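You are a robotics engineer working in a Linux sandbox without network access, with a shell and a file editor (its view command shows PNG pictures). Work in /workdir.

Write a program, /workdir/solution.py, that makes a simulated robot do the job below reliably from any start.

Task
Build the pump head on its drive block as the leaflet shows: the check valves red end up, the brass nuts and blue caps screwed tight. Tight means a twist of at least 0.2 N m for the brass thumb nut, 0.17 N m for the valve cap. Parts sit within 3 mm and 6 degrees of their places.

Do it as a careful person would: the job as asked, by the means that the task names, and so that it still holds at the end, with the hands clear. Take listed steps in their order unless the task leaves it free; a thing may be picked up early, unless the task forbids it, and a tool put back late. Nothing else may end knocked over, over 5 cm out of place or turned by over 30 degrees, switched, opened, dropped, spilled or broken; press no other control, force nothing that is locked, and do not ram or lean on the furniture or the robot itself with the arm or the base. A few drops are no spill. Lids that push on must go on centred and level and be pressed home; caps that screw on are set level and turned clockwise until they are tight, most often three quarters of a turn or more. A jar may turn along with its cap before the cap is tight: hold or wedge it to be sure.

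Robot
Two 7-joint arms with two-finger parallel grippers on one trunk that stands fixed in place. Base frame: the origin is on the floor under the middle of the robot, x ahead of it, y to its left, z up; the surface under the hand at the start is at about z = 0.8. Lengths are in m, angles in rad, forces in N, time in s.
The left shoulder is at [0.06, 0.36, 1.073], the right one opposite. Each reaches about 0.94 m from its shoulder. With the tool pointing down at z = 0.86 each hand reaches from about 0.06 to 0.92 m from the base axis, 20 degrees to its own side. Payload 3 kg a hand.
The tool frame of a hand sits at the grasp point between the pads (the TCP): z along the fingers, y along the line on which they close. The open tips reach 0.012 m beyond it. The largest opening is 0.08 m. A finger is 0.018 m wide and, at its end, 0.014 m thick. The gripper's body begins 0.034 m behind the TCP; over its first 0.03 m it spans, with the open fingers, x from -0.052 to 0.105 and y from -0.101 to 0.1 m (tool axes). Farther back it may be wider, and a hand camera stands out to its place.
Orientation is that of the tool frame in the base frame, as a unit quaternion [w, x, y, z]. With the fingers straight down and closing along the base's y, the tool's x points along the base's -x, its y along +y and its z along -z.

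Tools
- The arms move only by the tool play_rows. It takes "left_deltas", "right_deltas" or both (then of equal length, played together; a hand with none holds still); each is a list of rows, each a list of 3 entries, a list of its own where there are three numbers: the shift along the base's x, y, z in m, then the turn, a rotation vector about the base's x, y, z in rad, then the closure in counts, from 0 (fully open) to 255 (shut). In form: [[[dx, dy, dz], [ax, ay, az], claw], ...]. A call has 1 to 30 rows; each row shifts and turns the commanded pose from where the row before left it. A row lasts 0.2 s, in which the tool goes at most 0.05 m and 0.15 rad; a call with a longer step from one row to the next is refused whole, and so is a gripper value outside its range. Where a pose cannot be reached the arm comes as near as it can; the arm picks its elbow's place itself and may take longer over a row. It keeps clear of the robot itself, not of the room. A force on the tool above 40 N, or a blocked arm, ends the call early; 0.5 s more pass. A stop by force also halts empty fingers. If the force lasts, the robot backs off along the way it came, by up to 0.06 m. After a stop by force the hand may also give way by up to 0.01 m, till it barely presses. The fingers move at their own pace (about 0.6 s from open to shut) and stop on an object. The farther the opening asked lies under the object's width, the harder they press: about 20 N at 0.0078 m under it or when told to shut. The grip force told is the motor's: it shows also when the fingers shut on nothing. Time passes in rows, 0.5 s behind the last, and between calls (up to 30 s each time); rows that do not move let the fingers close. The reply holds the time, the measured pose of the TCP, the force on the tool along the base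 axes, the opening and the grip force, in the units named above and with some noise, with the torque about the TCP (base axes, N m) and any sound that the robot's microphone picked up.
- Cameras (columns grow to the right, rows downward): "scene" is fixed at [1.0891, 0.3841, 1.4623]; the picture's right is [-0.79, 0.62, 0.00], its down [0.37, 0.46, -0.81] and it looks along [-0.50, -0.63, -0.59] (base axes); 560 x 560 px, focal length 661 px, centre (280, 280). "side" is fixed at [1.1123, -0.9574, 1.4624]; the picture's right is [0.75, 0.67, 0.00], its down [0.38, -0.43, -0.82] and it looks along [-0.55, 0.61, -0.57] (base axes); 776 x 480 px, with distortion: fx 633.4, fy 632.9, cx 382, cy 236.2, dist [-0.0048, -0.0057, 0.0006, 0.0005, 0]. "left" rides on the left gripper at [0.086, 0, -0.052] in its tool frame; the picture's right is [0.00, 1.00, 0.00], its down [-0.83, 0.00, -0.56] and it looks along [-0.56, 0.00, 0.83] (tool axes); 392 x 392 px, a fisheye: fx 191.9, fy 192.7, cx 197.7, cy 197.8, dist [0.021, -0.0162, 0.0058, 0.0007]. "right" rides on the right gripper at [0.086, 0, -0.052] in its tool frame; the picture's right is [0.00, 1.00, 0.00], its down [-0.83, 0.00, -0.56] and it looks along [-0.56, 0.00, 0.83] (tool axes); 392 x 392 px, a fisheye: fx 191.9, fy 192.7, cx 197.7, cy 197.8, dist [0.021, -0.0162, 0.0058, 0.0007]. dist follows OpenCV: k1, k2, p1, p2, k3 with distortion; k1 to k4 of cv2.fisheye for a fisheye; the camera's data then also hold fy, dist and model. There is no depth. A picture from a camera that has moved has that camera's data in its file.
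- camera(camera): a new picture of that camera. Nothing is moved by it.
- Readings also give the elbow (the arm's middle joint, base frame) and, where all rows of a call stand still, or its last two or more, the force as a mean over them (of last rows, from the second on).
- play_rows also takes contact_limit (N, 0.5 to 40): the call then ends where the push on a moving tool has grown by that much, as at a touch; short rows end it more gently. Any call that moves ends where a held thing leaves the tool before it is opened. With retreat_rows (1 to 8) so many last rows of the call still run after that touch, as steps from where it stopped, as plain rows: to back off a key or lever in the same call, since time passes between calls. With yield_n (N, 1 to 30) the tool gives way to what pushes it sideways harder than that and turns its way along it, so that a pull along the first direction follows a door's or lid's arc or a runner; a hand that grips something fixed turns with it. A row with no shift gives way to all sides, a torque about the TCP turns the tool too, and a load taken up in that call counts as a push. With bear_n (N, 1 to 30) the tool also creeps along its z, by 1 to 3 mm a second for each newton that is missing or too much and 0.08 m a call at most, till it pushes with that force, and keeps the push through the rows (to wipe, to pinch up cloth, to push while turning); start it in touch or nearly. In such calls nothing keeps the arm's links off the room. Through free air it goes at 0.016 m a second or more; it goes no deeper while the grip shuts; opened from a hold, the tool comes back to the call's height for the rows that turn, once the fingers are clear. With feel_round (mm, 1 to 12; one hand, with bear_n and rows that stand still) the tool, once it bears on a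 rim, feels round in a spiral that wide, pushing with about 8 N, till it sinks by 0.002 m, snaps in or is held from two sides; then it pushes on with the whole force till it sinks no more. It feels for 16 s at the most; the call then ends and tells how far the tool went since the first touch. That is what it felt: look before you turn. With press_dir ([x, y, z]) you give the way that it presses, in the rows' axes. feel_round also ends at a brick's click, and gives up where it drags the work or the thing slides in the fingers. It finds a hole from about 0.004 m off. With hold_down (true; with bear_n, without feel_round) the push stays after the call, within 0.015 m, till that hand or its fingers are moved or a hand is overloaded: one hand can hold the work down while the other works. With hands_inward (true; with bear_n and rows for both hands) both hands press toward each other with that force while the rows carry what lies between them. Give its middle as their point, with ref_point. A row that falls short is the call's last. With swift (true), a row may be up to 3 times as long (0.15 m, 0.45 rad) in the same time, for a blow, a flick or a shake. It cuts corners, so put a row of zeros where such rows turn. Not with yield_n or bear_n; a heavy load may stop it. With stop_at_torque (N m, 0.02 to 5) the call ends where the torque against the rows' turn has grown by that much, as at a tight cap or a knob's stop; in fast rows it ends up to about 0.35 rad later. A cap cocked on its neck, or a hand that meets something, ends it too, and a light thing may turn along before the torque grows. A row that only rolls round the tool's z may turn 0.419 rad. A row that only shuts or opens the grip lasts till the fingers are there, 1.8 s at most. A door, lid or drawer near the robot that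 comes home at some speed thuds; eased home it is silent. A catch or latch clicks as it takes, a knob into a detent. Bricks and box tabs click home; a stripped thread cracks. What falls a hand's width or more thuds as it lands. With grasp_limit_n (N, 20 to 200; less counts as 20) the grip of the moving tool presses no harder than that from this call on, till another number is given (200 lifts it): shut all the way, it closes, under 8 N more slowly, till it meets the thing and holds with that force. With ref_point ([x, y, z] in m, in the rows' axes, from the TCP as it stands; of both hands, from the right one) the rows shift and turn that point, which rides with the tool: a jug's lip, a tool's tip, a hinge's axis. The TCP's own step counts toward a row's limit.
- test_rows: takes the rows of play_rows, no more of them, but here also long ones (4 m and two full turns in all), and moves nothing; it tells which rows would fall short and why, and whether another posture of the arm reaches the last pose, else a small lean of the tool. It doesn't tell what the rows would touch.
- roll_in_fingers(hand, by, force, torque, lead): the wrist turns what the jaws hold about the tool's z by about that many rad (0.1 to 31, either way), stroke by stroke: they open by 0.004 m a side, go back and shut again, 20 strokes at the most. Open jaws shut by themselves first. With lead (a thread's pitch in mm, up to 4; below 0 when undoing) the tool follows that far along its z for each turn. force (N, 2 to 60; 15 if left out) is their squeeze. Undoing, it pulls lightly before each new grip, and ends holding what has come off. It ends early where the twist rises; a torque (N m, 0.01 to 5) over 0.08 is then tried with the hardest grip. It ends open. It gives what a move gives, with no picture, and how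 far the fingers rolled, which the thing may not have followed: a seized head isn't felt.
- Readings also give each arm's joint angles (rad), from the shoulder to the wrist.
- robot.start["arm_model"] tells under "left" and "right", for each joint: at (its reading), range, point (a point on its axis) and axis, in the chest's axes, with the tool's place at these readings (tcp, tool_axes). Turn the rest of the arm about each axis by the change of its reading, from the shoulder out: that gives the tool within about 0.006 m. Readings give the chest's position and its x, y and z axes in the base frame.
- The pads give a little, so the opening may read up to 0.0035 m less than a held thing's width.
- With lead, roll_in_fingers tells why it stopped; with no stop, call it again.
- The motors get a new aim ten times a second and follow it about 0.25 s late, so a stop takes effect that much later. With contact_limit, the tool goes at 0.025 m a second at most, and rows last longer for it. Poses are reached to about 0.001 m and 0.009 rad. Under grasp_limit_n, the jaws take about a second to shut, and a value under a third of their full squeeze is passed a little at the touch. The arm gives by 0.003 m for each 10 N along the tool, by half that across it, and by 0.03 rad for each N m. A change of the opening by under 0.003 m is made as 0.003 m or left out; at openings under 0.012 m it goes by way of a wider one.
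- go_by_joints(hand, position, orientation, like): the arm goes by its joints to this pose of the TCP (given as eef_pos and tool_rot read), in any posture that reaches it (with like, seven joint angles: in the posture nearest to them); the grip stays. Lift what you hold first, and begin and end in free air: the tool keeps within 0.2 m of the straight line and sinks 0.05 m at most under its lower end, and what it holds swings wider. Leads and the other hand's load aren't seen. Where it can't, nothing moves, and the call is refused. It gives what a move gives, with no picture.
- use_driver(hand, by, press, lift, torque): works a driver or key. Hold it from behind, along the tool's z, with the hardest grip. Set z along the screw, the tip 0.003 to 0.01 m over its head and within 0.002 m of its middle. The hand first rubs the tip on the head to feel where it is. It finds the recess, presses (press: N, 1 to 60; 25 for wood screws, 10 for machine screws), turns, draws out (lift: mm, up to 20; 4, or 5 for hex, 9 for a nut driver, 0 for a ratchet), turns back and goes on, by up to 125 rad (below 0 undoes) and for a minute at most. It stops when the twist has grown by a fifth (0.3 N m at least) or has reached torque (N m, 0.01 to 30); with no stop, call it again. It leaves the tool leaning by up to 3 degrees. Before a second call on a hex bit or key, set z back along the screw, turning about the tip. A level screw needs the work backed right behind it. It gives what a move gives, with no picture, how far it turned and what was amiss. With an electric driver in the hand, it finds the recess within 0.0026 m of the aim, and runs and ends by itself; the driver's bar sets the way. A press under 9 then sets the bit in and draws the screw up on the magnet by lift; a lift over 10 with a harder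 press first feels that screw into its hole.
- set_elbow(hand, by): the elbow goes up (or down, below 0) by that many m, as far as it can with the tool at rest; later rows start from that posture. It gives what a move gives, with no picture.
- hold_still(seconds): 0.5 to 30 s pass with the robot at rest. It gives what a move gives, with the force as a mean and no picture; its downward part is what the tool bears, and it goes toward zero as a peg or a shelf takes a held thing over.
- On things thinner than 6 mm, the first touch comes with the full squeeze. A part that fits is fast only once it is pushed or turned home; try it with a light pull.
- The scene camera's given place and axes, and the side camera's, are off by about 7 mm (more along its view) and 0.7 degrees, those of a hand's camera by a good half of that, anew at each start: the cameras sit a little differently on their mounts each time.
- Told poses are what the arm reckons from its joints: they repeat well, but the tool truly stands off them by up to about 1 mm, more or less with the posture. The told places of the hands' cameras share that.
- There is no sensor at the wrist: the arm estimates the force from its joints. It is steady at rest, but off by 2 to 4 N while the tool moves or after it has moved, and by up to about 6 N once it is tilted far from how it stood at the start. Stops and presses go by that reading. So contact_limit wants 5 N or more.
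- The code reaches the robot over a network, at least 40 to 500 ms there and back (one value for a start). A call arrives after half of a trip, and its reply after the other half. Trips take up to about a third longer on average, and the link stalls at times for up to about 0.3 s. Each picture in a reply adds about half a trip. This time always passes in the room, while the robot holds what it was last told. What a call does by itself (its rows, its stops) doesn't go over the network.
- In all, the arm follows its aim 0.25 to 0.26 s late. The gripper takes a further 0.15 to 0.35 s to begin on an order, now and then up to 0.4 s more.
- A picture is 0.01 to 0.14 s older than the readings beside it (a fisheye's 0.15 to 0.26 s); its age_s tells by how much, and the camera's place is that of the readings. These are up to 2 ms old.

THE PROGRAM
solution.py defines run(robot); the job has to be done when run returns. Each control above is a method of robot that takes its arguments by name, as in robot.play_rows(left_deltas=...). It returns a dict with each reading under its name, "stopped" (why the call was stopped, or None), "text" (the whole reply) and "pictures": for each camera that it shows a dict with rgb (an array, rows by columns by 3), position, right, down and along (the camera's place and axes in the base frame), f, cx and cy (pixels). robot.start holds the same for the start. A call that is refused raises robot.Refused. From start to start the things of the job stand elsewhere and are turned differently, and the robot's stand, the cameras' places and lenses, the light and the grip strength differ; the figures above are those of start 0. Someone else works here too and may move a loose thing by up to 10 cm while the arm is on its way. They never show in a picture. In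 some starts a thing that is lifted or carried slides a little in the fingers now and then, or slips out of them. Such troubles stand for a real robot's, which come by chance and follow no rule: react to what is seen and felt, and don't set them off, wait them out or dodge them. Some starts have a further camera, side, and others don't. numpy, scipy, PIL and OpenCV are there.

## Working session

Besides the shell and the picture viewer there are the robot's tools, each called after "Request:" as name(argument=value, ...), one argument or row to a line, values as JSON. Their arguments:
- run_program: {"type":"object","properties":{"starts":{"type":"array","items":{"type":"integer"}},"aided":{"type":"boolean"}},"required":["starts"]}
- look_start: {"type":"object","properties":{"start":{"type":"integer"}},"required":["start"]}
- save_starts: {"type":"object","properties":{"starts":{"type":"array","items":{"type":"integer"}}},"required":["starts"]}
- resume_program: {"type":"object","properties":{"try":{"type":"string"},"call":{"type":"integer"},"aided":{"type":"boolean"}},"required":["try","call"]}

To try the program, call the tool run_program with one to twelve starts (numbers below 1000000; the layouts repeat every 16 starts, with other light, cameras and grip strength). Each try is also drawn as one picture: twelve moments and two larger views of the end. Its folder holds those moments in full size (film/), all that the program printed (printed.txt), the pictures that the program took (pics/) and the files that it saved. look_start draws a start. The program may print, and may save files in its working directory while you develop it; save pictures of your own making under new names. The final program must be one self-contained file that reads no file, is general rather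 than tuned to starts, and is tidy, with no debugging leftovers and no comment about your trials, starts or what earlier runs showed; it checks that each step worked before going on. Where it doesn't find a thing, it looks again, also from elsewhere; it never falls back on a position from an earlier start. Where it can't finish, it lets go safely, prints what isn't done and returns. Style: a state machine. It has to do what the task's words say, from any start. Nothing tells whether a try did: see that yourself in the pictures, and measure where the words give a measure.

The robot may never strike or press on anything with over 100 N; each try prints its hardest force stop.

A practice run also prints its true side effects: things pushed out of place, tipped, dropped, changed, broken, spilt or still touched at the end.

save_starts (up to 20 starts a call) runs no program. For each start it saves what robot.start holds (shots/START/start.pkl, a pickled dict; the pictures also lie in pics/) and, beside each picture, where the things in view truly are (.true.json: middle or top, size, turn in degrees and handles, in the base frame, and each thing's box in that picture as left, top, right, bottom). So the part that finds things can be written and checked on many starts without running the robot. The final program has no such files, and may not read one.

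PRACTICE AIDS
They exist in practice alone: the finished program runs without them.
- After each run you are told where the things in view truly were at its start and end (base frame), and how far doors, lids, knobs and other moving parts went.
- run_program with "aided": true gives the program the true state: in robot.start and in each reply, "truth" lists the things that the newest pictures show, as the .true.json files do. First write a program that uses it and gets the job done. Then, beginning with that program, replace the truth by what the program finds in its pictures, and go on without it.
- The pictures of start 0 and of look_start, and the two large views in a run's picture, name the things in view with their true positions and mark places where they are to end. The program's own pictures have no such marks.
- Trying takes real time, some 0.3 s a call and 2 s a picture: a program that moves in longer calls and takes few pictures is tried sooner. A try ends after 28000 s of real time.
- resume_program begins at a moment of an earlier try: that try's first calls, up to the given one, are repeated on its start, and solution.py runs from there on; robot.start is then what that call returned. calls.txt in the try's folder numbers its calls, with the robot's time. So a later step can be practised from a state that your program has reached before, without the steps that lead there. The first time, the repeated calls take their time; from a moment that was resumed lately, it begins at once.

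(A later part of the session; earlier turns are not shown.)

```bash
cd /workdir; cat src/20_view.py src/30_find.py
```

```text
# ---------------------------------------------------------------------------- pictures

CAMERA_AT = np.array([0.0865, 0.0, -0.052])
CAMERA_SLANT = 0.597


def finger_boxes(opening):
    """The fingers in the tool frame, as (low corner, high corner)."""
    boxes = []
    for sign in BOTH:
        for wide, inner, outer, z0, z1 in ((0.0092, 0, 0.014, -0.012, 0.012),
                                           (0.0115, 0.003, 0.021, -0.018, -0.008),
                                           (0.0115, 0.003, 0.028, -0.034, -0.018)):
            y0, y1 = sorted(sign * (opening / 2 + y) for y in (inner, outer))
            boxes.append((np.array([-wide, y0, z0]), np.array([wide, y1, z1])))
    return boxes


PALM = (np.array([-0.032, -0.102, -0.1]), np.array([0.032, 0.102, -0.034]))
PALM_SPOTS = np.array([(0.028, y, z) for y in np.linspace(-0.012, 0.012, 9) for z in (-0.052, -0.058)])
# The hue of each paint and its latitude, in degrees, and the chroma from which it counts.
PAINTS = {"red": (2, 8, 22), "orange": (18, 7, 30), "brass": (43, 7, 35), "tan": (37, 9, 14),
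          "green": (107, 25, 6), "blue": (-136, 20, 22)}


def sample(image, pixels, order=cv2.INTER_LINEAR):
    """The image's values at any array of pixel places."""
    flat = pixels.reshape(-1, 2).astype(np.float32)
    padded = np.zeros((max(1, math.ceil(len(flat) / 512)) * 512, 2), np.float32)
    padded[:len(flat)] = flat
    values = cv2.remap(image, padded.reshape(-1, 512, 2), None, order,
                       borderMode=cv2.BORDER_REPLICATE)
    values = values.reshape(len(padded), -1)[:len(flat)]
    return values.reshape(pixels.shape[:-1] + image.shape[2:])


class Mount:
    """How a hand camera truly sits, against its told place: shift and turn in its own axes."""

    def __init__(self):
        self.error = np.zeros(6)
        self.pose = np.eye(4)
        self.told, self.count = np.eye(4), 0

    def remember(self, told):
        """Averages the camera's told place in the tool frame, for the readings are noisy."""
        self.count += 1
        self.told = nudged(self.told, (told - self.told)[:3, 3] / self.count,
                           turn_between(self.told, told) / self.count)

    def correct(self, step):
        self.error = self.error + step
        self.pose = frame(self.error[:3], self.error[3:])


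class Picture:
    """Pixels, with their colours balanced on the white palm of the hand, and maps made of them."""

    def __init__(self, rgb, palm):
        self.pixels = np.ascontiguousarray(np.asarray(rgb)[..., :3], np.uint8)
        white = np.median(sample(self.pixels, palm), 0) + 1
        self.brightness = white.mean()
        self.gains = (self.brightness / white).astype(np.float32)

    def slopes(self):
        smooth = cv2.GaussianBlur(self.pixels * self.gains, (0, 0), 0.6)
        return [cv2.Scharr(smooth, -1, *way, scale=1 / 32) for way in ((1, 0), (0, 1))]

    @functools.lru_cache(maxsize=40)
    def map(self, kind):
        """The likeness to a paint or, for "edges", the products of the slopes."""
        red, green, blue = cv2.split(self.pixels * self.gains)
        if kind == "edges":
            gx, gy = self.slopes()
            values = cv2.merge([(a * b).sum(-1) for a, b in ((gx, gx), (gx, gy), (gy, gy))])
        elif kind == "white":
            light = cv2.morphologyEx(green, cv2.MORPH_CLOSE, np.ones((5, 5)))
            values = np.clip((light / self.brightness - 0.45) / 0.25, 0, 1)
        else:
            hue, latitude, least = PAINTS[kind]
            chroma = red - (green + blue) / 2 + 0.866j * (green - blue)
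            off = np.angle(chroma * np.exp(-1j * math.radians(hue)), deg=True) / latitude
            power = np.abs(chroma) ** 2
            values = np.exp(-0.5 * off ** 2) * power / (power + least ** 2)
        return cv2.GaussianBlur(values.astype(np.float32), (0, 0), 0.7)

    def edge_choices(self, pixels, normals, dark, reach):
        """Edges across each normal, within `reach` pixels: their offsets and their merits."""
        steps = np.arange(-math.ceil(2 * reach) - 1, math.ceil(2 * reach) + 2) / 2
        places = pixels[:, None] + steps[:, None] * normals[:, None]
        gx, gy = (sample(slope, places, cv2.INTER_CUBIC) for slope in self.slopes())
        nx, ny = normals[:, 0, None, None], normals[:, 1, None, None]
        across = gx * nx + gy * ny
        strength = norm(across)
        before, here, after = strength[:, :-2], strength[:, 1:-1], strength[:, 2:]
        peak = (here > before) & (here >= after)
        peak &= ~dark[:, None] | (across.sum(-1)[:, 1:-1] > 0)
        offsets = steps[1:-1] + peak * 0.25 * (after - before) / np.maximum(
            2 * here - before - after, 1e-6)
        clean = np.maximum(here - 1.2 * norm(gx * ny - gy * nx)[:, 1:-1] - 2.0, 0)
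        return offsets, peak * clean / (clean + 8.0)


class View:
    """A picture of a hand camera, with the hand's state when it was taken."""

    def __init__(self, shot, mount, tool, opening):
        left, _, right = np.linalg.svd(np.array([shot[k] for k in ("right", "down", "along")]).T)
        self.told = frame(shot["position"])
        self.told[:3, :3] = left @ right
        mount.remember(inverse(tool) @ self.told)
        self.mount, self.tool, self.opening = mount, self.told @ inverse(mount.told), opening
        self.focal = np.array([shot["f"], shot["fy"]])
        self.centre = np.array([shot["cx"], shot["cy"]])
        self.lens = np.append(np.asarray(shot["dist"])[3::-1], 1.0)
        self.picture = Picture(shot["rgb"], self.project(apply(self.tool, PALM_SPOTS)))

    @property
    def pose(self):
        return self.told @ self.mount.pose

    @property
    def eye(self):
        return self.pose[:3, 3]

    def in_hand(self):
        """The same view with the tool frame for its world."""
        view = copy.copy(self)
        view.told, view.tool = inverse(self.tool) @ self.told, np.eye(4)
        return view

    def project(self, points):
        local = apply(inverse(self.pose), points)
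        aside = np.hypot(local[..., 0], local[..., 1]) + 1e-12
        angle = np.arctan2(aside, local[..., 2])
        scale = angle * np.polyval(self.lens, angle * angle) / aside
        return local[..., :2] * scale[..., None] * self.focal + self.centre

    def shows(self, points, margin=3.0):
        """Which points lie in the picture and are not behind the hand."""
        pixels = self.project(points)
        last = np.array(self.picture.pixels.shape[1::-1]) - 1 - margin
        shown = ((pixels > margin) & (pixels < last)).all(1)
        shown &= norm((pixels - self.centre) / self.focal) < 1.04 - margin / self.focal[0]
        into = inverse(self.tool)
        local, eye = apply(into, points[shown]), apply(into, self.eye)
        free = np.ones(len(local), bool)
        for low, high in finger_boxes(self.opening + 0.002) + [PALM]:
            enter, leave = slab(local, eye - local, low - 0.001, high + 0.001)
            free &= np.maximum(enter.max(1), 0) >= np.minimum(leave.min(1), 1)
        shown[shown] = free
        return shown


# ---------------------------------------------------------------------------- fitting outlines

ON_BENCH = np.array([0.01, 0.01, 0.0004, 0.002, 0.002, 0.2])
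MOUNT_SPREAD = np.array([0.004] * 3 + [0.007] * 3)
ARM_SPREAD = np.array([0.0002] * 3 + [0.0007] * 3)
PIXEL_NOISE = 0.6


def in_sight(points, view, blockers, owner):
    """Which points of a thing show in a view, with no other thing before them."""
    shown = view.shows(points)
    for other in blockers:
        if other is not owner:
            shown &= ~other.hides(points, view.eye)
    return shown


class Match:
    """A thing's outline in one view, with the picture's edges near it."""

    def __init__(self, thing, view, blockers, reach):
        eye = view.eye
        points, along, out, dark = thing.shape.outline(apply(inverse(thing.pose), eye))
        points = apply(thing.pose, points)
        shown = in_sight(points, view, blockers, thing)
        points, self.dark, turn = points[shown], dark[shown], thing.pose[:3, :3].T
        self.pixels = view.project(points)
        slope = (view.project(points[:, None] + 1e-5 * np.eye(3)) - self.pixels[:, None]) / 1e-5
        tangent = np.einsum("ni,nij->nj", along[shown] @ turn, slope)
        normals = unit(tangent[:, ::-1] * [1, -1])
        gain = np.einsum("nij,nj->ni", slope, normals)
        sign = np.where((gain * (out[shown] @ turn)).sum(1) < 0, -1.0, 1.0)[:, None]
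        normals, gain = normals * sign, gain * sign
        self.offsets, self.merits = view.picture.edge_choices(self.pixels, normals, self.dark, reach)
        self.by_thing = np.hstack([gain, np.cross(points - thing.middle, gain)])
        axes = view.pose[:3, :3]
        self.by_camera = -np.hstack([gain @ axes, np.cross(points - eye, gain) @ axes])

    def pull(self, moved, blur):
        """Where the edges draw each point, once it has moved so far, and how firmly."""
        near = self.merits * np.exp(-0.5 * ((self.offsets - moved[:, None]) / blur) ** 2)
        total = near.sum(1) + 1e-9
        return (near * self.offsets).sum(1) / total, total / (total + 0.15)


def fit(things, views, spread=ON_BENCH, reach=5.0, blockers=(), calibrate=False, axes=None):
    """Moves the things till their outlines lie on the edges in the views.

    `spread` tells how far each may plausibly shift and turn, along `axes` (the base's if none).
    With `calibrate` the cameras' mounts are corrected along with them.
    """
    axes = np.kron(np.eye(2), np.eye(3) if axes is None else axes)
    mounts = list(dict.fromkeys(view.mount for view in views)) if calibrate else []
    owners = list(things) + mounts + (list(views) if len(views) > 1 else [])
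    slot = {owner: np.arange(6) + 6 * i for i, owner in enumerate(owners)}
    stiffness = np.diag(np.tile(ARM_SPREAD ** -2.0, len(owners)))
    so_far = np.zeros(6 * len(owners))
    for thing in things:
        stiffness[np.ix_(slot[thing], slot[thing])] = axes @ np.diag(spread ** -2.0) @ axes.T
    for mount in mounts:
        stiffness[slot[mount], slot[mount]] = MOUNT_SPREAD ** -2.0
        so_far[slot[mount]] = mount.error
    for span in (reach, max(2.5, reach / 2), 2.0):
        terms = []
        for thing, view in itertools.product(things, views):
            match = Match(thing, view, blockers, span)
            cameras = [owner for owner in (view.mount, view) if owner in slot]
            terms.append((match, np.concatenate([slot[o] for o in [thing] + cameras]),
                          np.hstack([match.by_thing] + [match.by_camera] * len(cameras))))
        step = np.zeros(len(so_far))
        for blur in np.geomspace(0.6 * span, 0.7, 7):
            normal, force = stiffness.copy(), -stiffness @ so_far
            for match, columns, rows in terms:
                target, weight = match.pull(rows @ step[columns], blur)
                weighted = rows.T * weight / PIXEL_NOISE ** 2
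                normal[np.ix_(columns, columns)] += weighted @ rows
                force[columns] += weighted @ target
            step = np.linalg.solve(normal, force)
        for thing in things:
            move = step[slot[thing]]
            thing.pose = nudged(thing.pose, move[:3], move[3:], thing.middle)
        for mount in mounts:
            mount.correct(step[slot[mount]])
        for owner in list(things) + mounts:
            so_far[slot[owner]] += step[slot[owner]]


def support(thing, views, blockers=()):
    """The share of the thing's outline that lies on edges in the views (0 if it hardly shows)."""
    found = []
    for view in views:
        match = Match(thing, view, blockers, 2.0)
        found.append(match.pull(np.zeros(len(match.pixels)), 0.7)[1])
    found = np.concatenate(found) if found else []
    return float(np.mean(found)) if len(found) >= 8 else 0.0



# ---------------------------------------------------------------------------- finding things

CELL = 0.002
LEVEL = 0.006
WORK_AREA = (np.array([0.24, -0.8]), np.array([1.12, 0.8]))
Mark = namedtuple("Mark", "kind points weights")
Find = namedtuple("Find", "merit thing")


class Chart:
    """Maps of a patch of the bench from above, at any height, fused from several views."""
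    MESH = 8

    def __init__(self, views, low, high, blockers=()):
        self.views, self.low, self.blockers = views, low, blockers
        self.size = np.ceil((high - low) / CELL / self.MESH).astype(int)
        knots = np.moveaxis(np.indices(self.size), 0, -1) * self.MESH + (self.MESH - 1) / 2
        self.knots = low + knots * CELL
        self.layers = {}

    def sightings(self, height):
        """For each view: the window that it covers, the pixel of each cell there, and its weight."""
        points = np.dstack([self.knots, np.full(self.size, BENCH + height)]).reshape(-1, 3)
        for view in self.views:
            away = norm(points - view.eye)
            weight = (view.eye[2] - BENCH - height) / away ** 3 * view.shows(points) * (away < 0.62)
            for blocker in self.blockers:
                weight[blocker.hides(points, view.eye, 0.006)] = 0
            weight = np.maximum(weight, 0).reshape(self.size).astype(np.float32)
            x, y, wide, high = cv2.boundingRect((weight > 0).astype(np.uint8))
            if wide:
                window = np.s_[y:y + high, x:x + wide]
                pixels = view.project(points.reshape(*self.size, 3)[window]).astype(np.float32)
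                yield (view, np.s_[y * self.MESH:(y + high) * self.MESH, x * self.MESH:(x + wide) * self.MESH],
                       *(cv2.resize(a, None, fx=self.MESH, fy=self.MESH) for a in (pixels, weight[window])))

    def layer(self, kind, level, stride):
        """The likeness to a paint, or the edges as complex numbers at twice their normal's angle."""
        if (kind, level, stride) not in self.layers:
            total = np.zeros(self.size * self.MESH, np.complex64 if kind == "edges" else np.float32)
            weights = np.full(total.shape, 0.5, np.float32)
            for view, window, pixels, weight in self.sightings(level * LEVEL):
                values = cv2.remap(view.picture.map(kind), pixels, None, cv2.INTER_LINEAR)
                if kind == "edges":
                    uu, uv, vv = cv2.split(values)
                    by_x, by_y = np.gradient(pixels, axis=(0, 1))
                    u, v = np.moveaxis(by_x + 1j * by_y, -1, 0)
                    field = uu * u * u + 2 * uv * u * v + vv * v * v
                    values = field / (np.abs(field) + 1e-6) * (uu + vv) / (uu + vv + 60)
                total[window] += weight * values
                weights[window] += weight
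            rows, columns = self.size * self.MESH // stride
            cells = (total / weights)[:rows * stride, :columns * stride]
            self.layers[kind, level, stride] = cells.reshape(rows, stride, columns, stride).mean((1, 3))
        return self.layers[kind, level, stride]

    def peaks(self, marks, turns, stride, count):
        """The places and turns in which marks agree best with the maps, as (score, x, y, turn)."""
        border = math.ceil(max(norm(mark.points[:, :2]).max() for mark in marks) / CELL / stride)
        rows, columns = self.size * self.MESH // stride
        padded = {}

        def shifted(kind, point):
            key = kind, round(point[2] / LEVEL)
            if key not in padded:
                padded[key] = np.pad(self.layer(*key, stride), border)
            i, j = np.rint(point[:2] / CELL / stride).astype(int) + border
            return padded[key][i:i + rows, j:j + columns]

        best, best_turn = np.zeros((2, rows, columns), np.float32)
        for turn in turns:
            score = np.zeros((rows, columns), np.float32)
            for kind, points, weights in marks:
                weights = np.conj(weights * np.exp(2j * turn)) if kind == "edges" else weights
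                for point, weight in zip(apply(upright(0, 0, 0, turn), points), weights.tolist()):
                    score += (weight * shifted(kind, point)).real
            best_turn[score > best] = turn
            best = np.maximum(best, score)
        tops = np.argwhere((best == cv2.dilate(best, np.ones((9, 9)))) & (best > 0.15))
        tops = sorted(tops, key=lambda top: -best[tuple(top)])[:count]
        return [(best[tuple(top)], *(self.low + (top * stride + (stride - 1) / 2) * CELL),
                 best_turn[tuple(top)]) for top in tops]


def thinned(points, most=60):
    return points[np.unique(np.linspace(0, len(points) - 1, most).astype(int))]


def edge_mark(shape, rest):
    """The level outlines of a shape in a resting pose, as they show from above."""
    points, along, _, _ = shape.outline(apply(inverse(rest), apply(rest, shape.middle) + UP))
    along = along @ rest[:3, :3].T
    kept = thinned(np.flatnonzero(np.abs(along[:, 2]) < 0.3), 90)
    return Mark("edges", apply(rest, points[kept]), -(along[kept] @ [1, 1j, 0]) ** 2 / len(kept))


def top_of(solids, pose):
    return max(apply(pose @ solid.place, solid.cloud())[:, 2].max() for solid in solids)


def paint_mark(shape, pose):
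    """Points within the paint of a shape, as it shows from above, and points close around it."""
    if shape is LEAFLET:
        sheet = grid_of(np.linspace(-0.23, 0.23, 11), (-0.13, -0.1, -0.06, 0, 0.08), [0])
        ahead = np.linspace((-0.19, -0.115, 0), (0.19, -0.115, 0), 9)
        local = np.vstack([apply(shape.painted[0].place, sheet), ahead])
        points, within = apply(pose, local), (np.abs(local[:, 0]) < 0.2) & (local[:, 2] > 0)
    else:
        top, middle = top_of(shape.painted, pose), apply(pose, shape.middle)
        steps = np.arange(-shape.radius - 0.008, shape.radius + 0.008, 0.0015)
        points = grid_of(middle[0] + steps, middle[1] + steps, [middle[2] - shape.radius])
        local, eye = apply(inverse(pose), points), apply(inverse(pose), middle + 100 * UP)
        within, close, about = (shape.hides(local, eye, grown, shape.painted)
                                for grown in (-0.001, 0.003, 0.006))
        covers = [solid for solid in shape.solids if top_of([solid], pose) > top + 0.02]
        within &= ~shape.hides(local, eye, 0.0, covers)
        kept = np.append(thinned(np.flatnonzero(within), 40),
                         thinned(np.flatnonzero(about & ~close), 30))
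        points, within = points[kept], within[kept]
        points[:, 2] = top - 0.004
    return Mark(shape.colour, points, np.where(within, 1 / within.sum(), -0.7 / (~within).sum()))


def best_views(thing, views, blockers):
    """The views that show a thing from nearest by."""
    points = thinned(thing.cloud(), 20)
    worth = {view: in_sight(points, view, blockers, thing).mean() / norm(thing.middle - view.eye)
             for view in views}
    best = sorted(views, key=worth.get, reverse=True)[:8 if thing.shape is LEAFLET else 4]
    return [view for view in best if worth[view] > 0]


def paint_share(thing, views, blockers):
    """How well a thing's place in the views has its colour, against its surroundings."""
    kind, points, signs = paint_mark(thing.shape, thing.pose)
    total, weights = np.zeros(len(points)), np.full(len(points), 0.3)
    for view in views:
        weight = in_sight(points, view, blockers, thing) / norm(points - view.eye) ** 2
        total += weight * sample(view.picture.map(kind), view.project(points))
        weights += weight
    return max(0.0, total / weights @ signs)


def rating(thing, views, blockers):
    """From 0 to 1, how well the views show a thing at its pose, by its outline and its colour."""
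    edges = support(thing, views, blockers)
    if thing.shape.colour is None:
        return edges
    return (edges ** 2 * paint_share(thing, views, blockers)) ** (1 / 3)


def levelled(thing, pose):
    """The pose, slid and turned on its support to where the thing has been measured."""
    middle = apply(pose, thing.shape.middle)
    return nudged(pose, (thing.middle - middle) * [1, 1, 0], turn_between(pose, thing.pose) * UP, middle)


def try_guess(shape, pose, views, blockers, spread=ON_BENCH, reach=4.0):
    """Refines a guess at a thing's pose on the views, and rates it."""
    thing = Thing(shape, pose)
    views = best_views(thing, views, blockers)
    if not views:
        return Find(0.0, thing)
    fit([thing], views, spread, reach, blockers)
    return Find(rating(thing, views, blockers), thing)


def spot(shape, chart, count, rest=np.eye(4), reach=4.0):
    """The likeliest places of a shape that rests on the bench, each refined and rated."""
    marks = [edge_mark(shape, rest)] + ([paint_mark(shape, rest)] if shape.colour else [])
    extent = norm(marks[0].points[:, :2]).max()
    stride = 1 + int(extent / 0.06)
    standing = abs(rest[2, 2]) > 0.9
    circle = math.pi if standing and shape is not LEAFLET else math.tau
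    steps = 1 if standing and shape.is_round else math.ceil(circle * extent / (1.5 * stride * CELL))
    finds = []
    for score, x, y, turn in chart.peaks(marks, np.arange(steps) * circle / steps, stride, count):
        guess = upright(x, y, BENCH, turn) @ rest
        merit, thing = try_guess(shape, guess, chart.views, chart.blockers, reach=reach)
        thing.pose = levelled(thing, guess)
        finds.append(Find((merit ** 3 * score / len(marks)) ** 0.25, thing))
    return finds


def ranked(finds):
    return sorted(finds, key=lambda find: -find.merit)
```

```bash
cd /workdir; cat src/35_scene.py src/40_arm.py
```

```text
# ---------------------------------------------------------------------------- what is known

STOCK = {PISTON_HOLDER: 1, VALVE_HOLDER: 1, PLATE: 1, HEAD: 1, CAP: 2, NUT: 2, LINK: 1, SEAL: 2,
         VALVE: 2, PISTON: 2}
POCKETS = {PISTON: (PISTON_HOLDER, (-0.075, -0.03, 0.03, 0.075)),
           VALVE: (VALVE_HOLDER, (-0.02, 0.02))}
POCKET_FLOOR = 0.006
FLAT_ON_BENCH = np.array([0.01, 0.01, 0.00001, 0.0001, 0.0001, 0.2])
CLOSE_UP = np.array([0.003, 0.003, 0.0005, 0.002, 0.002, 0.05])
SEEN = 0.42  # the rating from which a thing counts as seen
NOTHING = np.zeros((0, 3))


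def overlap(a, b):
    """Whether the middle of one thing lies over the other."""
    return any(box_gap(apply(inverse(two.pose), np.append(one.middle[:2], two.middle[2])),
                       two.shape.low, two.shape.high) < 0.004 for one, two in ((a, b), (b, a)))


def around(point, distance):
    return point[:2] - distance, point[:2] + distance


def find_leaflet(views, area):
    finds = ranked(Find(support(thing, best_views(thing, views, [])), thing)
                   for _, thing in spot(LEAFLET, Chart(views, *area), 5, reach=10))
    note("leaflet", finds)
    if not finds or finds[0].merit < 0.55:
        raise Trouble("the leaflet is not to be seen")
    return finds[0].thing


class Scene:
    """The things that have been found, with their poses."""

    def __init__(self):
        self.things = []

    def all_of(self, shape):
        return [thing for thing in self.things if thing.shape is shape]

    @property
    def block(self):
        return self.all_of(BLOCK)[0]

    @property
    def leaflet(self):
        return self.all_of(LEAFLET)[0]

    def missing(self):
        return [shape for shape in STOCK if len(self.all_of(shape)) < STOCK[shape]]

    def others(self, *things):
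        return [thing for thing in self.things if thing not in things]

    def cloud(self, *but):
        return np.vstack([NOTHING] + [thing.cloud() for thing in self.others(*but)])

    def move(self, thing, pose):
        """Notes a new pose.  The fitted parts go along with the block."""
        for part in self.things:
            if part.fitted and thing.shape is BLOCK:
                part.pose = pose @ inverse(thing.pose) @ part.pose
        thing.pose = pose

    def measure(self, thing, views, spread=CLOSE_UP):
        """Refines a thing's pose.  Tells whether the views show it there."""
        shifts = [0 * UP] + [0.004 * way for way in heading(np.arange(6)) if spread[0] > 0.002]
        merit, found = ranked(try_guess(thing.shape, nudged(thing.pose, shift), views, self.others(thing), spread, 5.0)
                              for shift in shifts)[0]
        note("measure", thing, found, merit, views)
        if merit > SEEN:
            self.move(thing, levelled(found, thing.pose))
        return merit > SEEN

    def calibrate(self, block, views):
        """Corrects the cameras' mounts on the block.  Tells whether the views then agree."""
        before = {view.mount: view.mount.error for view in views}
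        trial = Thing(BLOCK, upright(*block.pose[:2, 3], BENCH, yaw_of(block.pose)))
        for reach in (9, 4):
            fit([trial], views, FLAT_ON_BENCH, reach, self.others(block), calibrate=True)
        merit = rating(trial, views, self.others(block))
        note("calibrate", merit, trial, views)
        if merit > SEEN:
            self.move(block, trial.pose)
        else:
            for mount, error in before.items():
                mount.correct(error - mount.error)
        return merit > SEEN

    def find_landmarks(self, views):
        """Finds the block and the leaflet, and roughly calibrates the cameras."""
        self.things = []
        finds = ranked(spot(BLOCK, Chart(views, *WORK_AREA), 3, reach=8))
        block = next((thing for _, thing in finds if self.calibrate(thing, views)), None)
        if block is None:
            raise Trouble("the drive block is not to be seen")
        self.things = [block, find_leaflet(views, WORK_AREA)]

    def follow_block(self, views):
        """Finds the block again, near where it was."""
        block = self.block
        finds = ranked(spot(BLOCK, Chart(views, *around(block.middle, 0.25)), 3, reach=6))
        note("block", finds)
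        if finds and finds[0].merit > SEEN:
            pose = finds[0].thing.pose
            self.move(block, pose @ upright(0, 0, 0, math.pi * (pose[:3, 0] @ block.pose[:3, 0] < 0)))

    def check_stock(self, views, area, held=None):
        """Follows the block if it has been moved, and forgets loose things that are gone."""
        for thing in self.others(held, self.leaflet):
            within = (area[0] < thing.middle[:2]).all() and (thing.middle[:2] < area[1]).all()
            if thing.fitted or not within or not best_views(thing, views, self.things):
                continue
            if self.measure(thing, views):
                continue
            if thing.shape is BLOCK:
                self.follow_block(views)
            else:
                self.things.remove(thing)

    def in_pockets(self, shape, views):
        holder, pockets = POCKETS.get(shape, (None, ()))
        for thing, x in itertools.product(self.all_of(holder), pockets):
            guess = thing.pose @ frame((x, 0, POCKET_FLOOR))
            merit, found = try_guess(shape, guess, views, self.things, CLOSE_UP)
            yield Find(merit, Thing(shape, levelled(found, guess)))

    def take_stock(self, views, area):
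        """Looks in the views for what is missing, the larger things first."""
        chart = Chart(views, *area, [self.block, self.leaflet])
        for shape in self.missing():
            finds = [find for find in spot(shape, chart, STOCK[shape] + 5)
                     if not any(overlap(find.thing, thing) for thing in self.things)]
            finds = ranked([*finds, *self.in_pockets(shape, views)])
            note("stock", shape, finds)
            for merit, found in finds:
                known = self.all_of(shape)
                if merit > SEEN and len(known) < STOCK[shape] and not any(
                        overlap(found, thing) for thing in known):
                    self.things.append(found)

# ---------------------------------------------------------------------------- the arms

FULL_OPENING = 0.08
UPPER_ARM, FOREARM, ELBOW_SET = 0.3266, 0.3928, 0.0825
WRIST_BACK, WRIST_ASIDE = 0.207, 0.088
LINK_RADIUS, ELBOW_RADIUS = 0.058, 0.088
HAND_BOXES = [(np.array(low), np.array(high)) for low, high in (
    ((-0.023, -0.102, -0.055), (0.023, 0.102, -0.034)),  # palm
    ((-0.032, -0.102, -0.155), (0.032, 0.102, -0.055)),  # body
    ((-0.053, -0.019, -0.083), (-0.03, 0.019, -0.045)),  # box at the back
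    ((0.068, -0.016, -0.083), (0.106, 0.016, -0.046)),  # camera
    ((0.03, -0.008, -0.1), (0.07, 0.008, -0.068)))]  # camera stalk
CARRY_HEIGHT = BENCH + 0.06
HIGH = BENCH + 0.34
STIFFNESS = 3300  # N for each m that the arm gives along the tool


def pose_of(stance):
    """The tool's pose for a stance: x, y, z, the heading of its camera side, lean and roll.

    The fingers lean toward the camera side, about the line on which they close.
    """
    pose = frame(stance[:3])
    pose[:3, :3] = Rotation.from_euler("ZYX", stance[3:] * [1, -1, 1] + [0, 0, math.pi]).as_matrix()
    return pose


def stance_of(pose):
    yaw, pitch, roll = Rotation.from_matrix(pose[:3, :3]).as_euler("ZYX")
    return np.append(pose[:3, 3], [yaw, -pitch, wrap(roll - math.pi)])


def stance_at(point, yaw, lean=0.0, roll=0.0):
    return np.append(point, [yaw, lean, roll])


def stance_with_eye(eye, yaw, lean):
    return stance_at(eye - apply(pose_of(stance_at((0, 0, 0), yaw, lean)), CAMERA_AT), yaw, lean)


def raised(stance, by):
    return stance + [0, 0, by, 0, 0, 0]


def backed(stance, by):
    """The stance drawn back along the fingers."""
    return np.append(apply(pose_of(stance), (0, 0, -by)), stance[3:])


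def between(a, b, shift=0.04, turn=0.14):
    """Evenly spaced stances from just after a up to b."""
    yaw, lean, roll = np.abs(b - a)[3:]
    count = max(1, math.ceil(norm(b[:3] - a[:3]) / shift), math.ceil(math.hypot(yaw + roll, lean) / turn))
    return [a + (b - a) * (i + 1) / count for i in range(count)]


def box_gap(points, low, high):
    beyond = np.maximum(low - points, points - high)
    return norm(np.maximum(beyond, 0)) + np.minimum(beyond.max(-1), 0)


def line_gap(points, a, b):
    along = np.clip((points - a) @ (b - a) / ((b - a) @ (b - a)), 0, 1)
    return norm(points - a - along[:, None] * (b - a))


class Arm:
    """One arm: its reach, its room to move, its moves, its grip and its camera."""

    def __init__(self, robot, side, readings):
        self.robot, self.side, self.readings = robot, side, readings
        model = robot.start["arm_model"][side]
        self.shoulder = np.add(robot.start["chest position"], model["point"][0])
        self.outward = math.copysign(1, self.shoulder[1])
        sign = math.copysign(1, np.dot(model["axis"][6], model["tool_axes"][2]))
        self.roll_range = sorted(sign * limit for limit in model["range"][6])
        self.mount = Mount()
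        self.aim = self.pose
        self.claw = 0
        self.held, self.hold = None, None

    # Readings

    def reading(self, name):
        return self.readings[f"{self.side}_{name}"]

    @property
    def pose(self):
        turn = Rotation.from_quat(np.roll(self.reading("tool_rot"), -1))
        return frame(self.reading("eef_pos"), turn.as_rotvec())

    @property
    def stance(self):
        return stance_of(self.aim)

    @property
    def opening(self):
        return self.reading("grip_width")

    @property
    def grips(self):
        """Whether the fingers press on something between them."""
        return self.opening > 0.004 and self.reading("gripper_force") > 5

    @property
    def push(self):
        """The force with which the tool bears down."""
        return self.reading("force")[2]

    def call(self, control, **arguments):
        reply = getattr(self.robot, control)(**arguments)
        self.readings.update(reply)
        if self.held:
            self.held.pose = self.pose @ self.hold
        return reply

    def look(self):
        picture = self.call("camera", camera=self.side)["pictures"][self.side]
        return View(picture, self.mount, self.pose, self.opening)

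    def viewpoint(self, target, cloud, yaw, lean, slant, distance, yaw_cost=0.5):
        """The clear stance nearest to a wish: to see `target` from so far, at such a slant."""
        grid = grid_of(yaw + np.arange(-12, 12) * math.tau / 24, {lean, -0.25, 0.0, 0.3, 0.6},
                       {slant, -0.6, -0.3, 0.0, 0.3, 0.6, 0.9}, distance * np.array([1, 1.2, 1.5, 1.9, 2.4]))
        off_centre = grid[:, 2] + grid[:, 1] - CAMERA_SLANT
        grid = grid[(off_centre > -0.68) & (off_centre < 0.35)]
        cost = np.abs(grid - [yaw, lean, slant, distance]) @ [yaw_cost, 1.0, 1.0, 1.5 / distance]
        for yaw, lean, slant, distance in grid[np.argsort(cost)]:
            eye = target + distance * (math.sin(slant) * heading(yaw) + math.cos(slant) * UP)
            if norm(eye - self.shoulder) < 1.0:
                stance = stance_with_eye(eye, yaw, lean)
                if self.can_take(stance, cloud, 0.085):
                    return stance
        return None

    # Reach and room

    def posture(self, pose):
        """Wrist, elbow, stretch to spare and the wrist's angle to spare, with the elbow up."""
        axis = pose[:3, 2]
        hub = pose[:3, 3] - WRIST_BACK * axis
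        inward = back = unit(self.shoulder - hub)
        for _ in range(3):
            aside = back + 0.6 * inward
            aside = unit(aside - (aside @ axis) * axis)
            wrist = hub + WRIST_ASIDE * aside
            span = math.dist(wrist, self.shoulder)
            ahead = (wrist - self.shoulder) / span
            above = unit(UP - ahead[2] * ahead)
            out = (span ** 2 + UPPER_ARM ** 2 - FOREARM ** 2) / (2 * span)
            elbow = self.shoulder + out * ahead + math.sqrt(max(UPPER_ARM ** 2 - out ** 2, 0)) * above
            back = unit(elbow + ELBOW_SET * above - wrist)
        low, high = self.roll_range
        roll = math.atan2(-aside @ pose[:3, 1], aside @ pose[:3, 0])
        bend = math.atan2(back @ aside, -back @ axis)
        return (wrist, elbow, min(UPPER_ARM + FOREARM - span, span - 0.24),
                min((high - low) / 2 - abs(wrap(roll - (high + low) / 2)), bend + 0.3))

    def easy_yaw(self, point):
        """The heading of the camera side with which the wrist is in the middle of its range."""
        return bearing(point, self.shoulder) - sum(self.roll_range) / 2

    def turn_to(self, yaw):
        """How far the upright tool has to turn to a heading, the way round that the wrist allows."""
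        easy = self.easy_yaw(self.stance[:3])
        return wrap(yaw - easy) - wrap(self.stance[3] - easy)

    def spare_reach(self, stance):
        """How much farther the arm could stretch here; below 0 where it can't take the stance."""
        _, _, stretch, angle = self.posture(pose_of(stance))
        return stretch if angle > 0.12 else -1.0

    def room(self, stance, cloud, opening, load=True):
        """The least gap from the arm (and its load) to a cloud of points, and to the bench."""
        pose = pose_of(stance)
        low, high = np.array(HAND_BOXES + finger_boxes(opening)).transpose(1, 0, 2)
        floor = pose[2, 3] + np.minimum(low * pose[2, :3], high * pose[2, :3]).sum(1).min() - BENCH
        local = (cloud - pose[:3, 3]) @ pose[:3, :3]
        local = local[box_gap(local, low.min(0), high.max(0)) < (0.07 if self.held else 0.02)]
        gaps = [box_gap(local[:, None], low, high).min(initial=0.02)]
        if self.held and load:
            shape, inside = self.held.shape, apply(inverse(self.hold), local)
            gaps.append(box_gap(inside, shape.low, shape.high).min(initial=0.03) - 0.01)
        wrist, elbow, _, _ = self.posture(pose)
        tall = cloud[cloud[:, 2] > min(wrist[2], pose[2, 3] - 0.15 * pose[2, 2]) - 0.1]
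        cheek = wrist - self.outward * 0.09 * unit(np.cross(pose[:3, 2], wrist - pose[:3, 3]))
        for a, b in ((apply(pose, (0, 0, -0.15)), apply(pose, (0, 0, -0.24))),
                     (wrist, cheek), (cheek, elbow), ((wrist + elbow) / 2, elbow)):
            gaps.append(line_gap(tall, a, b).min(initial=1.0) - LINK_RADIUS)
        across = 0.05 * unit(np.cross(UP, elbow - self.shoulder))
        for a, b in ((elbow - across, elbow + across), (self.shoulder + 0.12 * UP, elbow)):
            gaps.append(line_gap(tall, a, b).min(initial=1.0) - ELBOW_RADIUS)
        return min(gaps), floor

    def can_take(self, stance, cloud, over_bench=0.012):
        if self.spare_reach(stance) < 0.004:
            return False
        gap, floor = self.room(stance, cloud, self.opening)
        return gap > 0.012 and floor > over_bench

    def holding(self, part, hold, width):
        """A stand-in for this arm with a part in its fingers, to plan with."""
        arm = copy.copy(self)
        arm.readings = {**self.readings, f"{self.side}_grip_width": width}
        arm.held, arm.hold = part, hold
        return arm

    def lowest_point(self, stance):
        """The height of the finger tips, or of the load's underside."""
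        tips = stance[2] - 0.015
        if not self.held:
            return tips
        return min(tips, apply(pose_of(stance) @ self.hold, self.held.shape.cloud)[:, 2].min())

    # Moves

    def rows(self, stances):
        poses = [self.aim] + [pose_of(stance) for stance in stances]
        return {f"{self.side}_deltas": [
            [(b[:3, 3] - a[:3, 3]).tolist(), turn_between(a, b).tolist(), self.claw]
            for a, b in zip(poses, poses[1:])]}

    def play(self, stances, **options):
        """Plays rows through the stances.  Returns why the robot stopped early, or None."""
        for first in range(0, len(stances), 30):
            batch = stances[first:first + 30]
            reply = self.call("play_rows", **self.rows(batch), **options)
            if reply["stopped"] or "out of reach" in reply["text"]:
                self.aim = self.pose
                return reply["stopped"] or "out of reach"
            self.aim = pose_of(batch[-1])
        return None

    def glide(self, stances):
        """Goes through stances in free air, and comes to rest at the last."""
        for _ in range(3):
            stop = self.play(stances + stances[-1:] * 2)
            if stop:
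                raise Trouble(f"the {self.side} arm did not get through ({stop})")
            if norm(self.pose[:3, 3] - stances[-1][:3]) < 0.002:
                return
            self.aim = self.pose
            stances = self.line_to(stances[-1])
        raise Trouble(f"the {self.side} arm fell short")

    def line_to(self, goal, step=0.02):
        start = self.stance
        return between(start, np.append(goal[:3], start[3:] + wrap(goal[3:] - start[3:])), step)

    def lifted(self, stance, height):
        """The stance raised to carry its load over the bench, and on to a height if in reach."""
        stance = raised(stance, max(0.0, CARRY_HEIGHT - self.lowest_point(stance)))
        while stance[2] < height and self.spare_reach(raised(stance, 0.01)) > 0.002:
            stance = raised(stance, 0.01)
        return stance

    def routes(self, start, goal):
        """Ways to a goal, the plainest first: up, across (perhaps by a further point) and down."""
        turn = wrap(goal[3] - start[3])
        middle = (start[:2] + goal[:2]) / 2
        inward = unit(self.shoulder[:2] - middle)
        detours = [middle + inward * a + inward[::-1] * [b, -b] for a, b in (
            (0, 0), (0.1, 0), (-0.1, 0), (0.1, 0.15), (0.1, -0.15), (-0.15, 0.15), (-0.15, -0.15))]
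        for height in BENCH + np.array([0, 0.1, 0.13, 0.16, 0.2, 0.25, 0.3, 0.35, 0.4]):
            ends = [(self.lifted(start, height), self.lifted(end, height), end) for end in (
                goal + [0, 0, 0, start[3] + by - goal[3], 0, 0]
                for by in (turn, turn - math.copysign(math.tau, turn)))]
            yield from ends
            if height > BENCH + 0.15:
                for (first, last, end), detour, share in itertools.product(ends, detours, (1, 0, 0.5)):
                    turned = (first + share * (last - first))[3:]
                    yield first, np.concatenate([detour, [height], turned]), last, end

    def clear_ways(self, start, goal, cloud, most=None):
        """The routes to a goal that are within reach and clear of the cloud, row by row."""
        for first, *further, end in itertools.islice(self.routes(start, goal), most):
            legs = zip([first] + further, further)
            across = [first] + [s for a, b in legs for s in between(a, b, 0.02, 0.1)]
            upward = between(start, first, 0.02)[1:] + between(across[-1], end, 0.02)
            if (all(self.spare_reach(s) > 0.001 for s in across + upward)
                    and all(min(self.room(s, cloud, self.opening)) > 0.01 for s in across)
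                    and all(self.room(s, cloud, self.opening, False)[0] > 0 for s in upward)):
                corners, way = [start, first] + further + [end], []
                for a, b in zip(corners, corners[1:]):
                    if norm(b - a) > 1e-4:
                        way += between(a, b, 0.04 if norm((b - a)[:2]) > 1e-4 else 0.025) + [b]
                yield way or [end]

    def try_travel(self, goal, cloud):
        """Goes to a stance by a clear way.  Tells whether there was one."""
        for way in itertools.islice(self.clear_ways(self.stance, goal, cloud), 12):
            if "every row is in reach" in self.robot.test_rows(**self.rows(thinned(np.array(way), 30)))["text"]:
                self.glide(way)
                sag = self.posture(self.pose)[1][2] - self.reading("elbow")[2]
                if sag > 0.04:
                    self.call("set_elbow", hand=self.side, by=float(sag))
                return True
        return False

    def travel(self, goal, cloud):
        if not self.try_travel(goal, cloud):
            raise Trouble(f"the {self.side} arm has no clear way")

    def settle(self, goal):
        """Trims the pose in free air.  The arm ignores tiny steps, so each goes by a small hop."""
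        target = pose_of(goal)
        self.play(self.line_to(goal))
        for _ in range(3):
            miss, twist = self.pose[:3, 3] - goal[:3], turn_between(target, self.pose)
            if norm(miss * [1, 1, 0.4]) < 0.0005 and norm(twist * [0.5, 0.5, 1]) < 0.004:
                return
            self.aim = nudged(target, 0.7 * miss, 0.7 * twist)
            self.play([goal + [0, 0, 0.003, 0.02, 0, 0], goal])

    def feel_toward(self, goal, step=0.004, limit=7):
        """Goes straight to a stance close by, till it touches.  Returns how far it fell short."""
        short = norm(self.pose[:3, 3] - goal[:3])
        for attempt in range(4):
            stop = self.play(self.line_to(goal, step), contact_limit=limit)
            before, short = short, norm(self.pose[:3, 3] - goal[:3])
            if not stop or short < 0.0015 or (attempt and short > before - 0.001):
                break
            step = 0.002
        return short

    def feel_round(self):
        """Bears down lightly and feels for the hole under the load."""
        stop = self.play([self.stance] * 3, bear_n=8, press_dir=[0, 0, -1], feel_round=3)
        self.aim = self.pose if stop else nudged(self.pose, -UP * max(0.0, self.push) / STIFFNESS)

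    def press(self, force):
        """Goes down step by step till it bears with about that force."""
        for _ in range(10):
            missing = min(force - self.push, 12)
            if missing < 2.5:
                return
            if self.play([raised(self.stance, -missing / STIFFNESS)]):
                break
        raise Trouble(f"the {self.side} hand could not press as it should")

    def rise(self, by):
        self.glide(between(self.stance, raised(self.stance, by), 0.015))

    def roll_by(self, angle, lift=0.0, step=0.35, **options):
        """Turns the upright tool on the spot.  Tells whether a twist stopped it."""
        stop = self.play(between(self.stance, self.stance + [0, 0, lift, angle, 0, 0], turn=step), **options)
        if stop and not options:
            raise Trouble(f"the {self.side} wrist did not get round ({stop})")
        return bool(stop) and "torque" in stop

    def roll_to(self, goal):
        """Turns the empty hand on the spot and then shifts it a little, to a stance."""
        if norm(self.pose[:3, 3] - self.aim[:3, 3]) > 0.0015:
            self.aim = self.pose
        self.roll_by(self.turn_to(goal[3]))
        self.play(self.line_to(goal, 0.01))

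    def open_to(self, opening):
        self.claw = int(np.clip(round(255 * (1 - opening / FULL_OPENING)), 0, 255))
        self.play([self.stance])

    def open_wide(self, cloud):
        """Opens the fingers all the way, at a height where they have the room."""
        if self.claw:
            by = next((by for by in np.arange(0, 0.2, 0.01)
                       if self.room(raised(self.stance, by), cloud, FULL_OPENING)[0] > 0.005), 0.2)
            if by:
                self.rise(by)
            self.open_to(FULL_OPENING)

    def release(self, opening):
        self.held = None
        self.open_to(opening)
```

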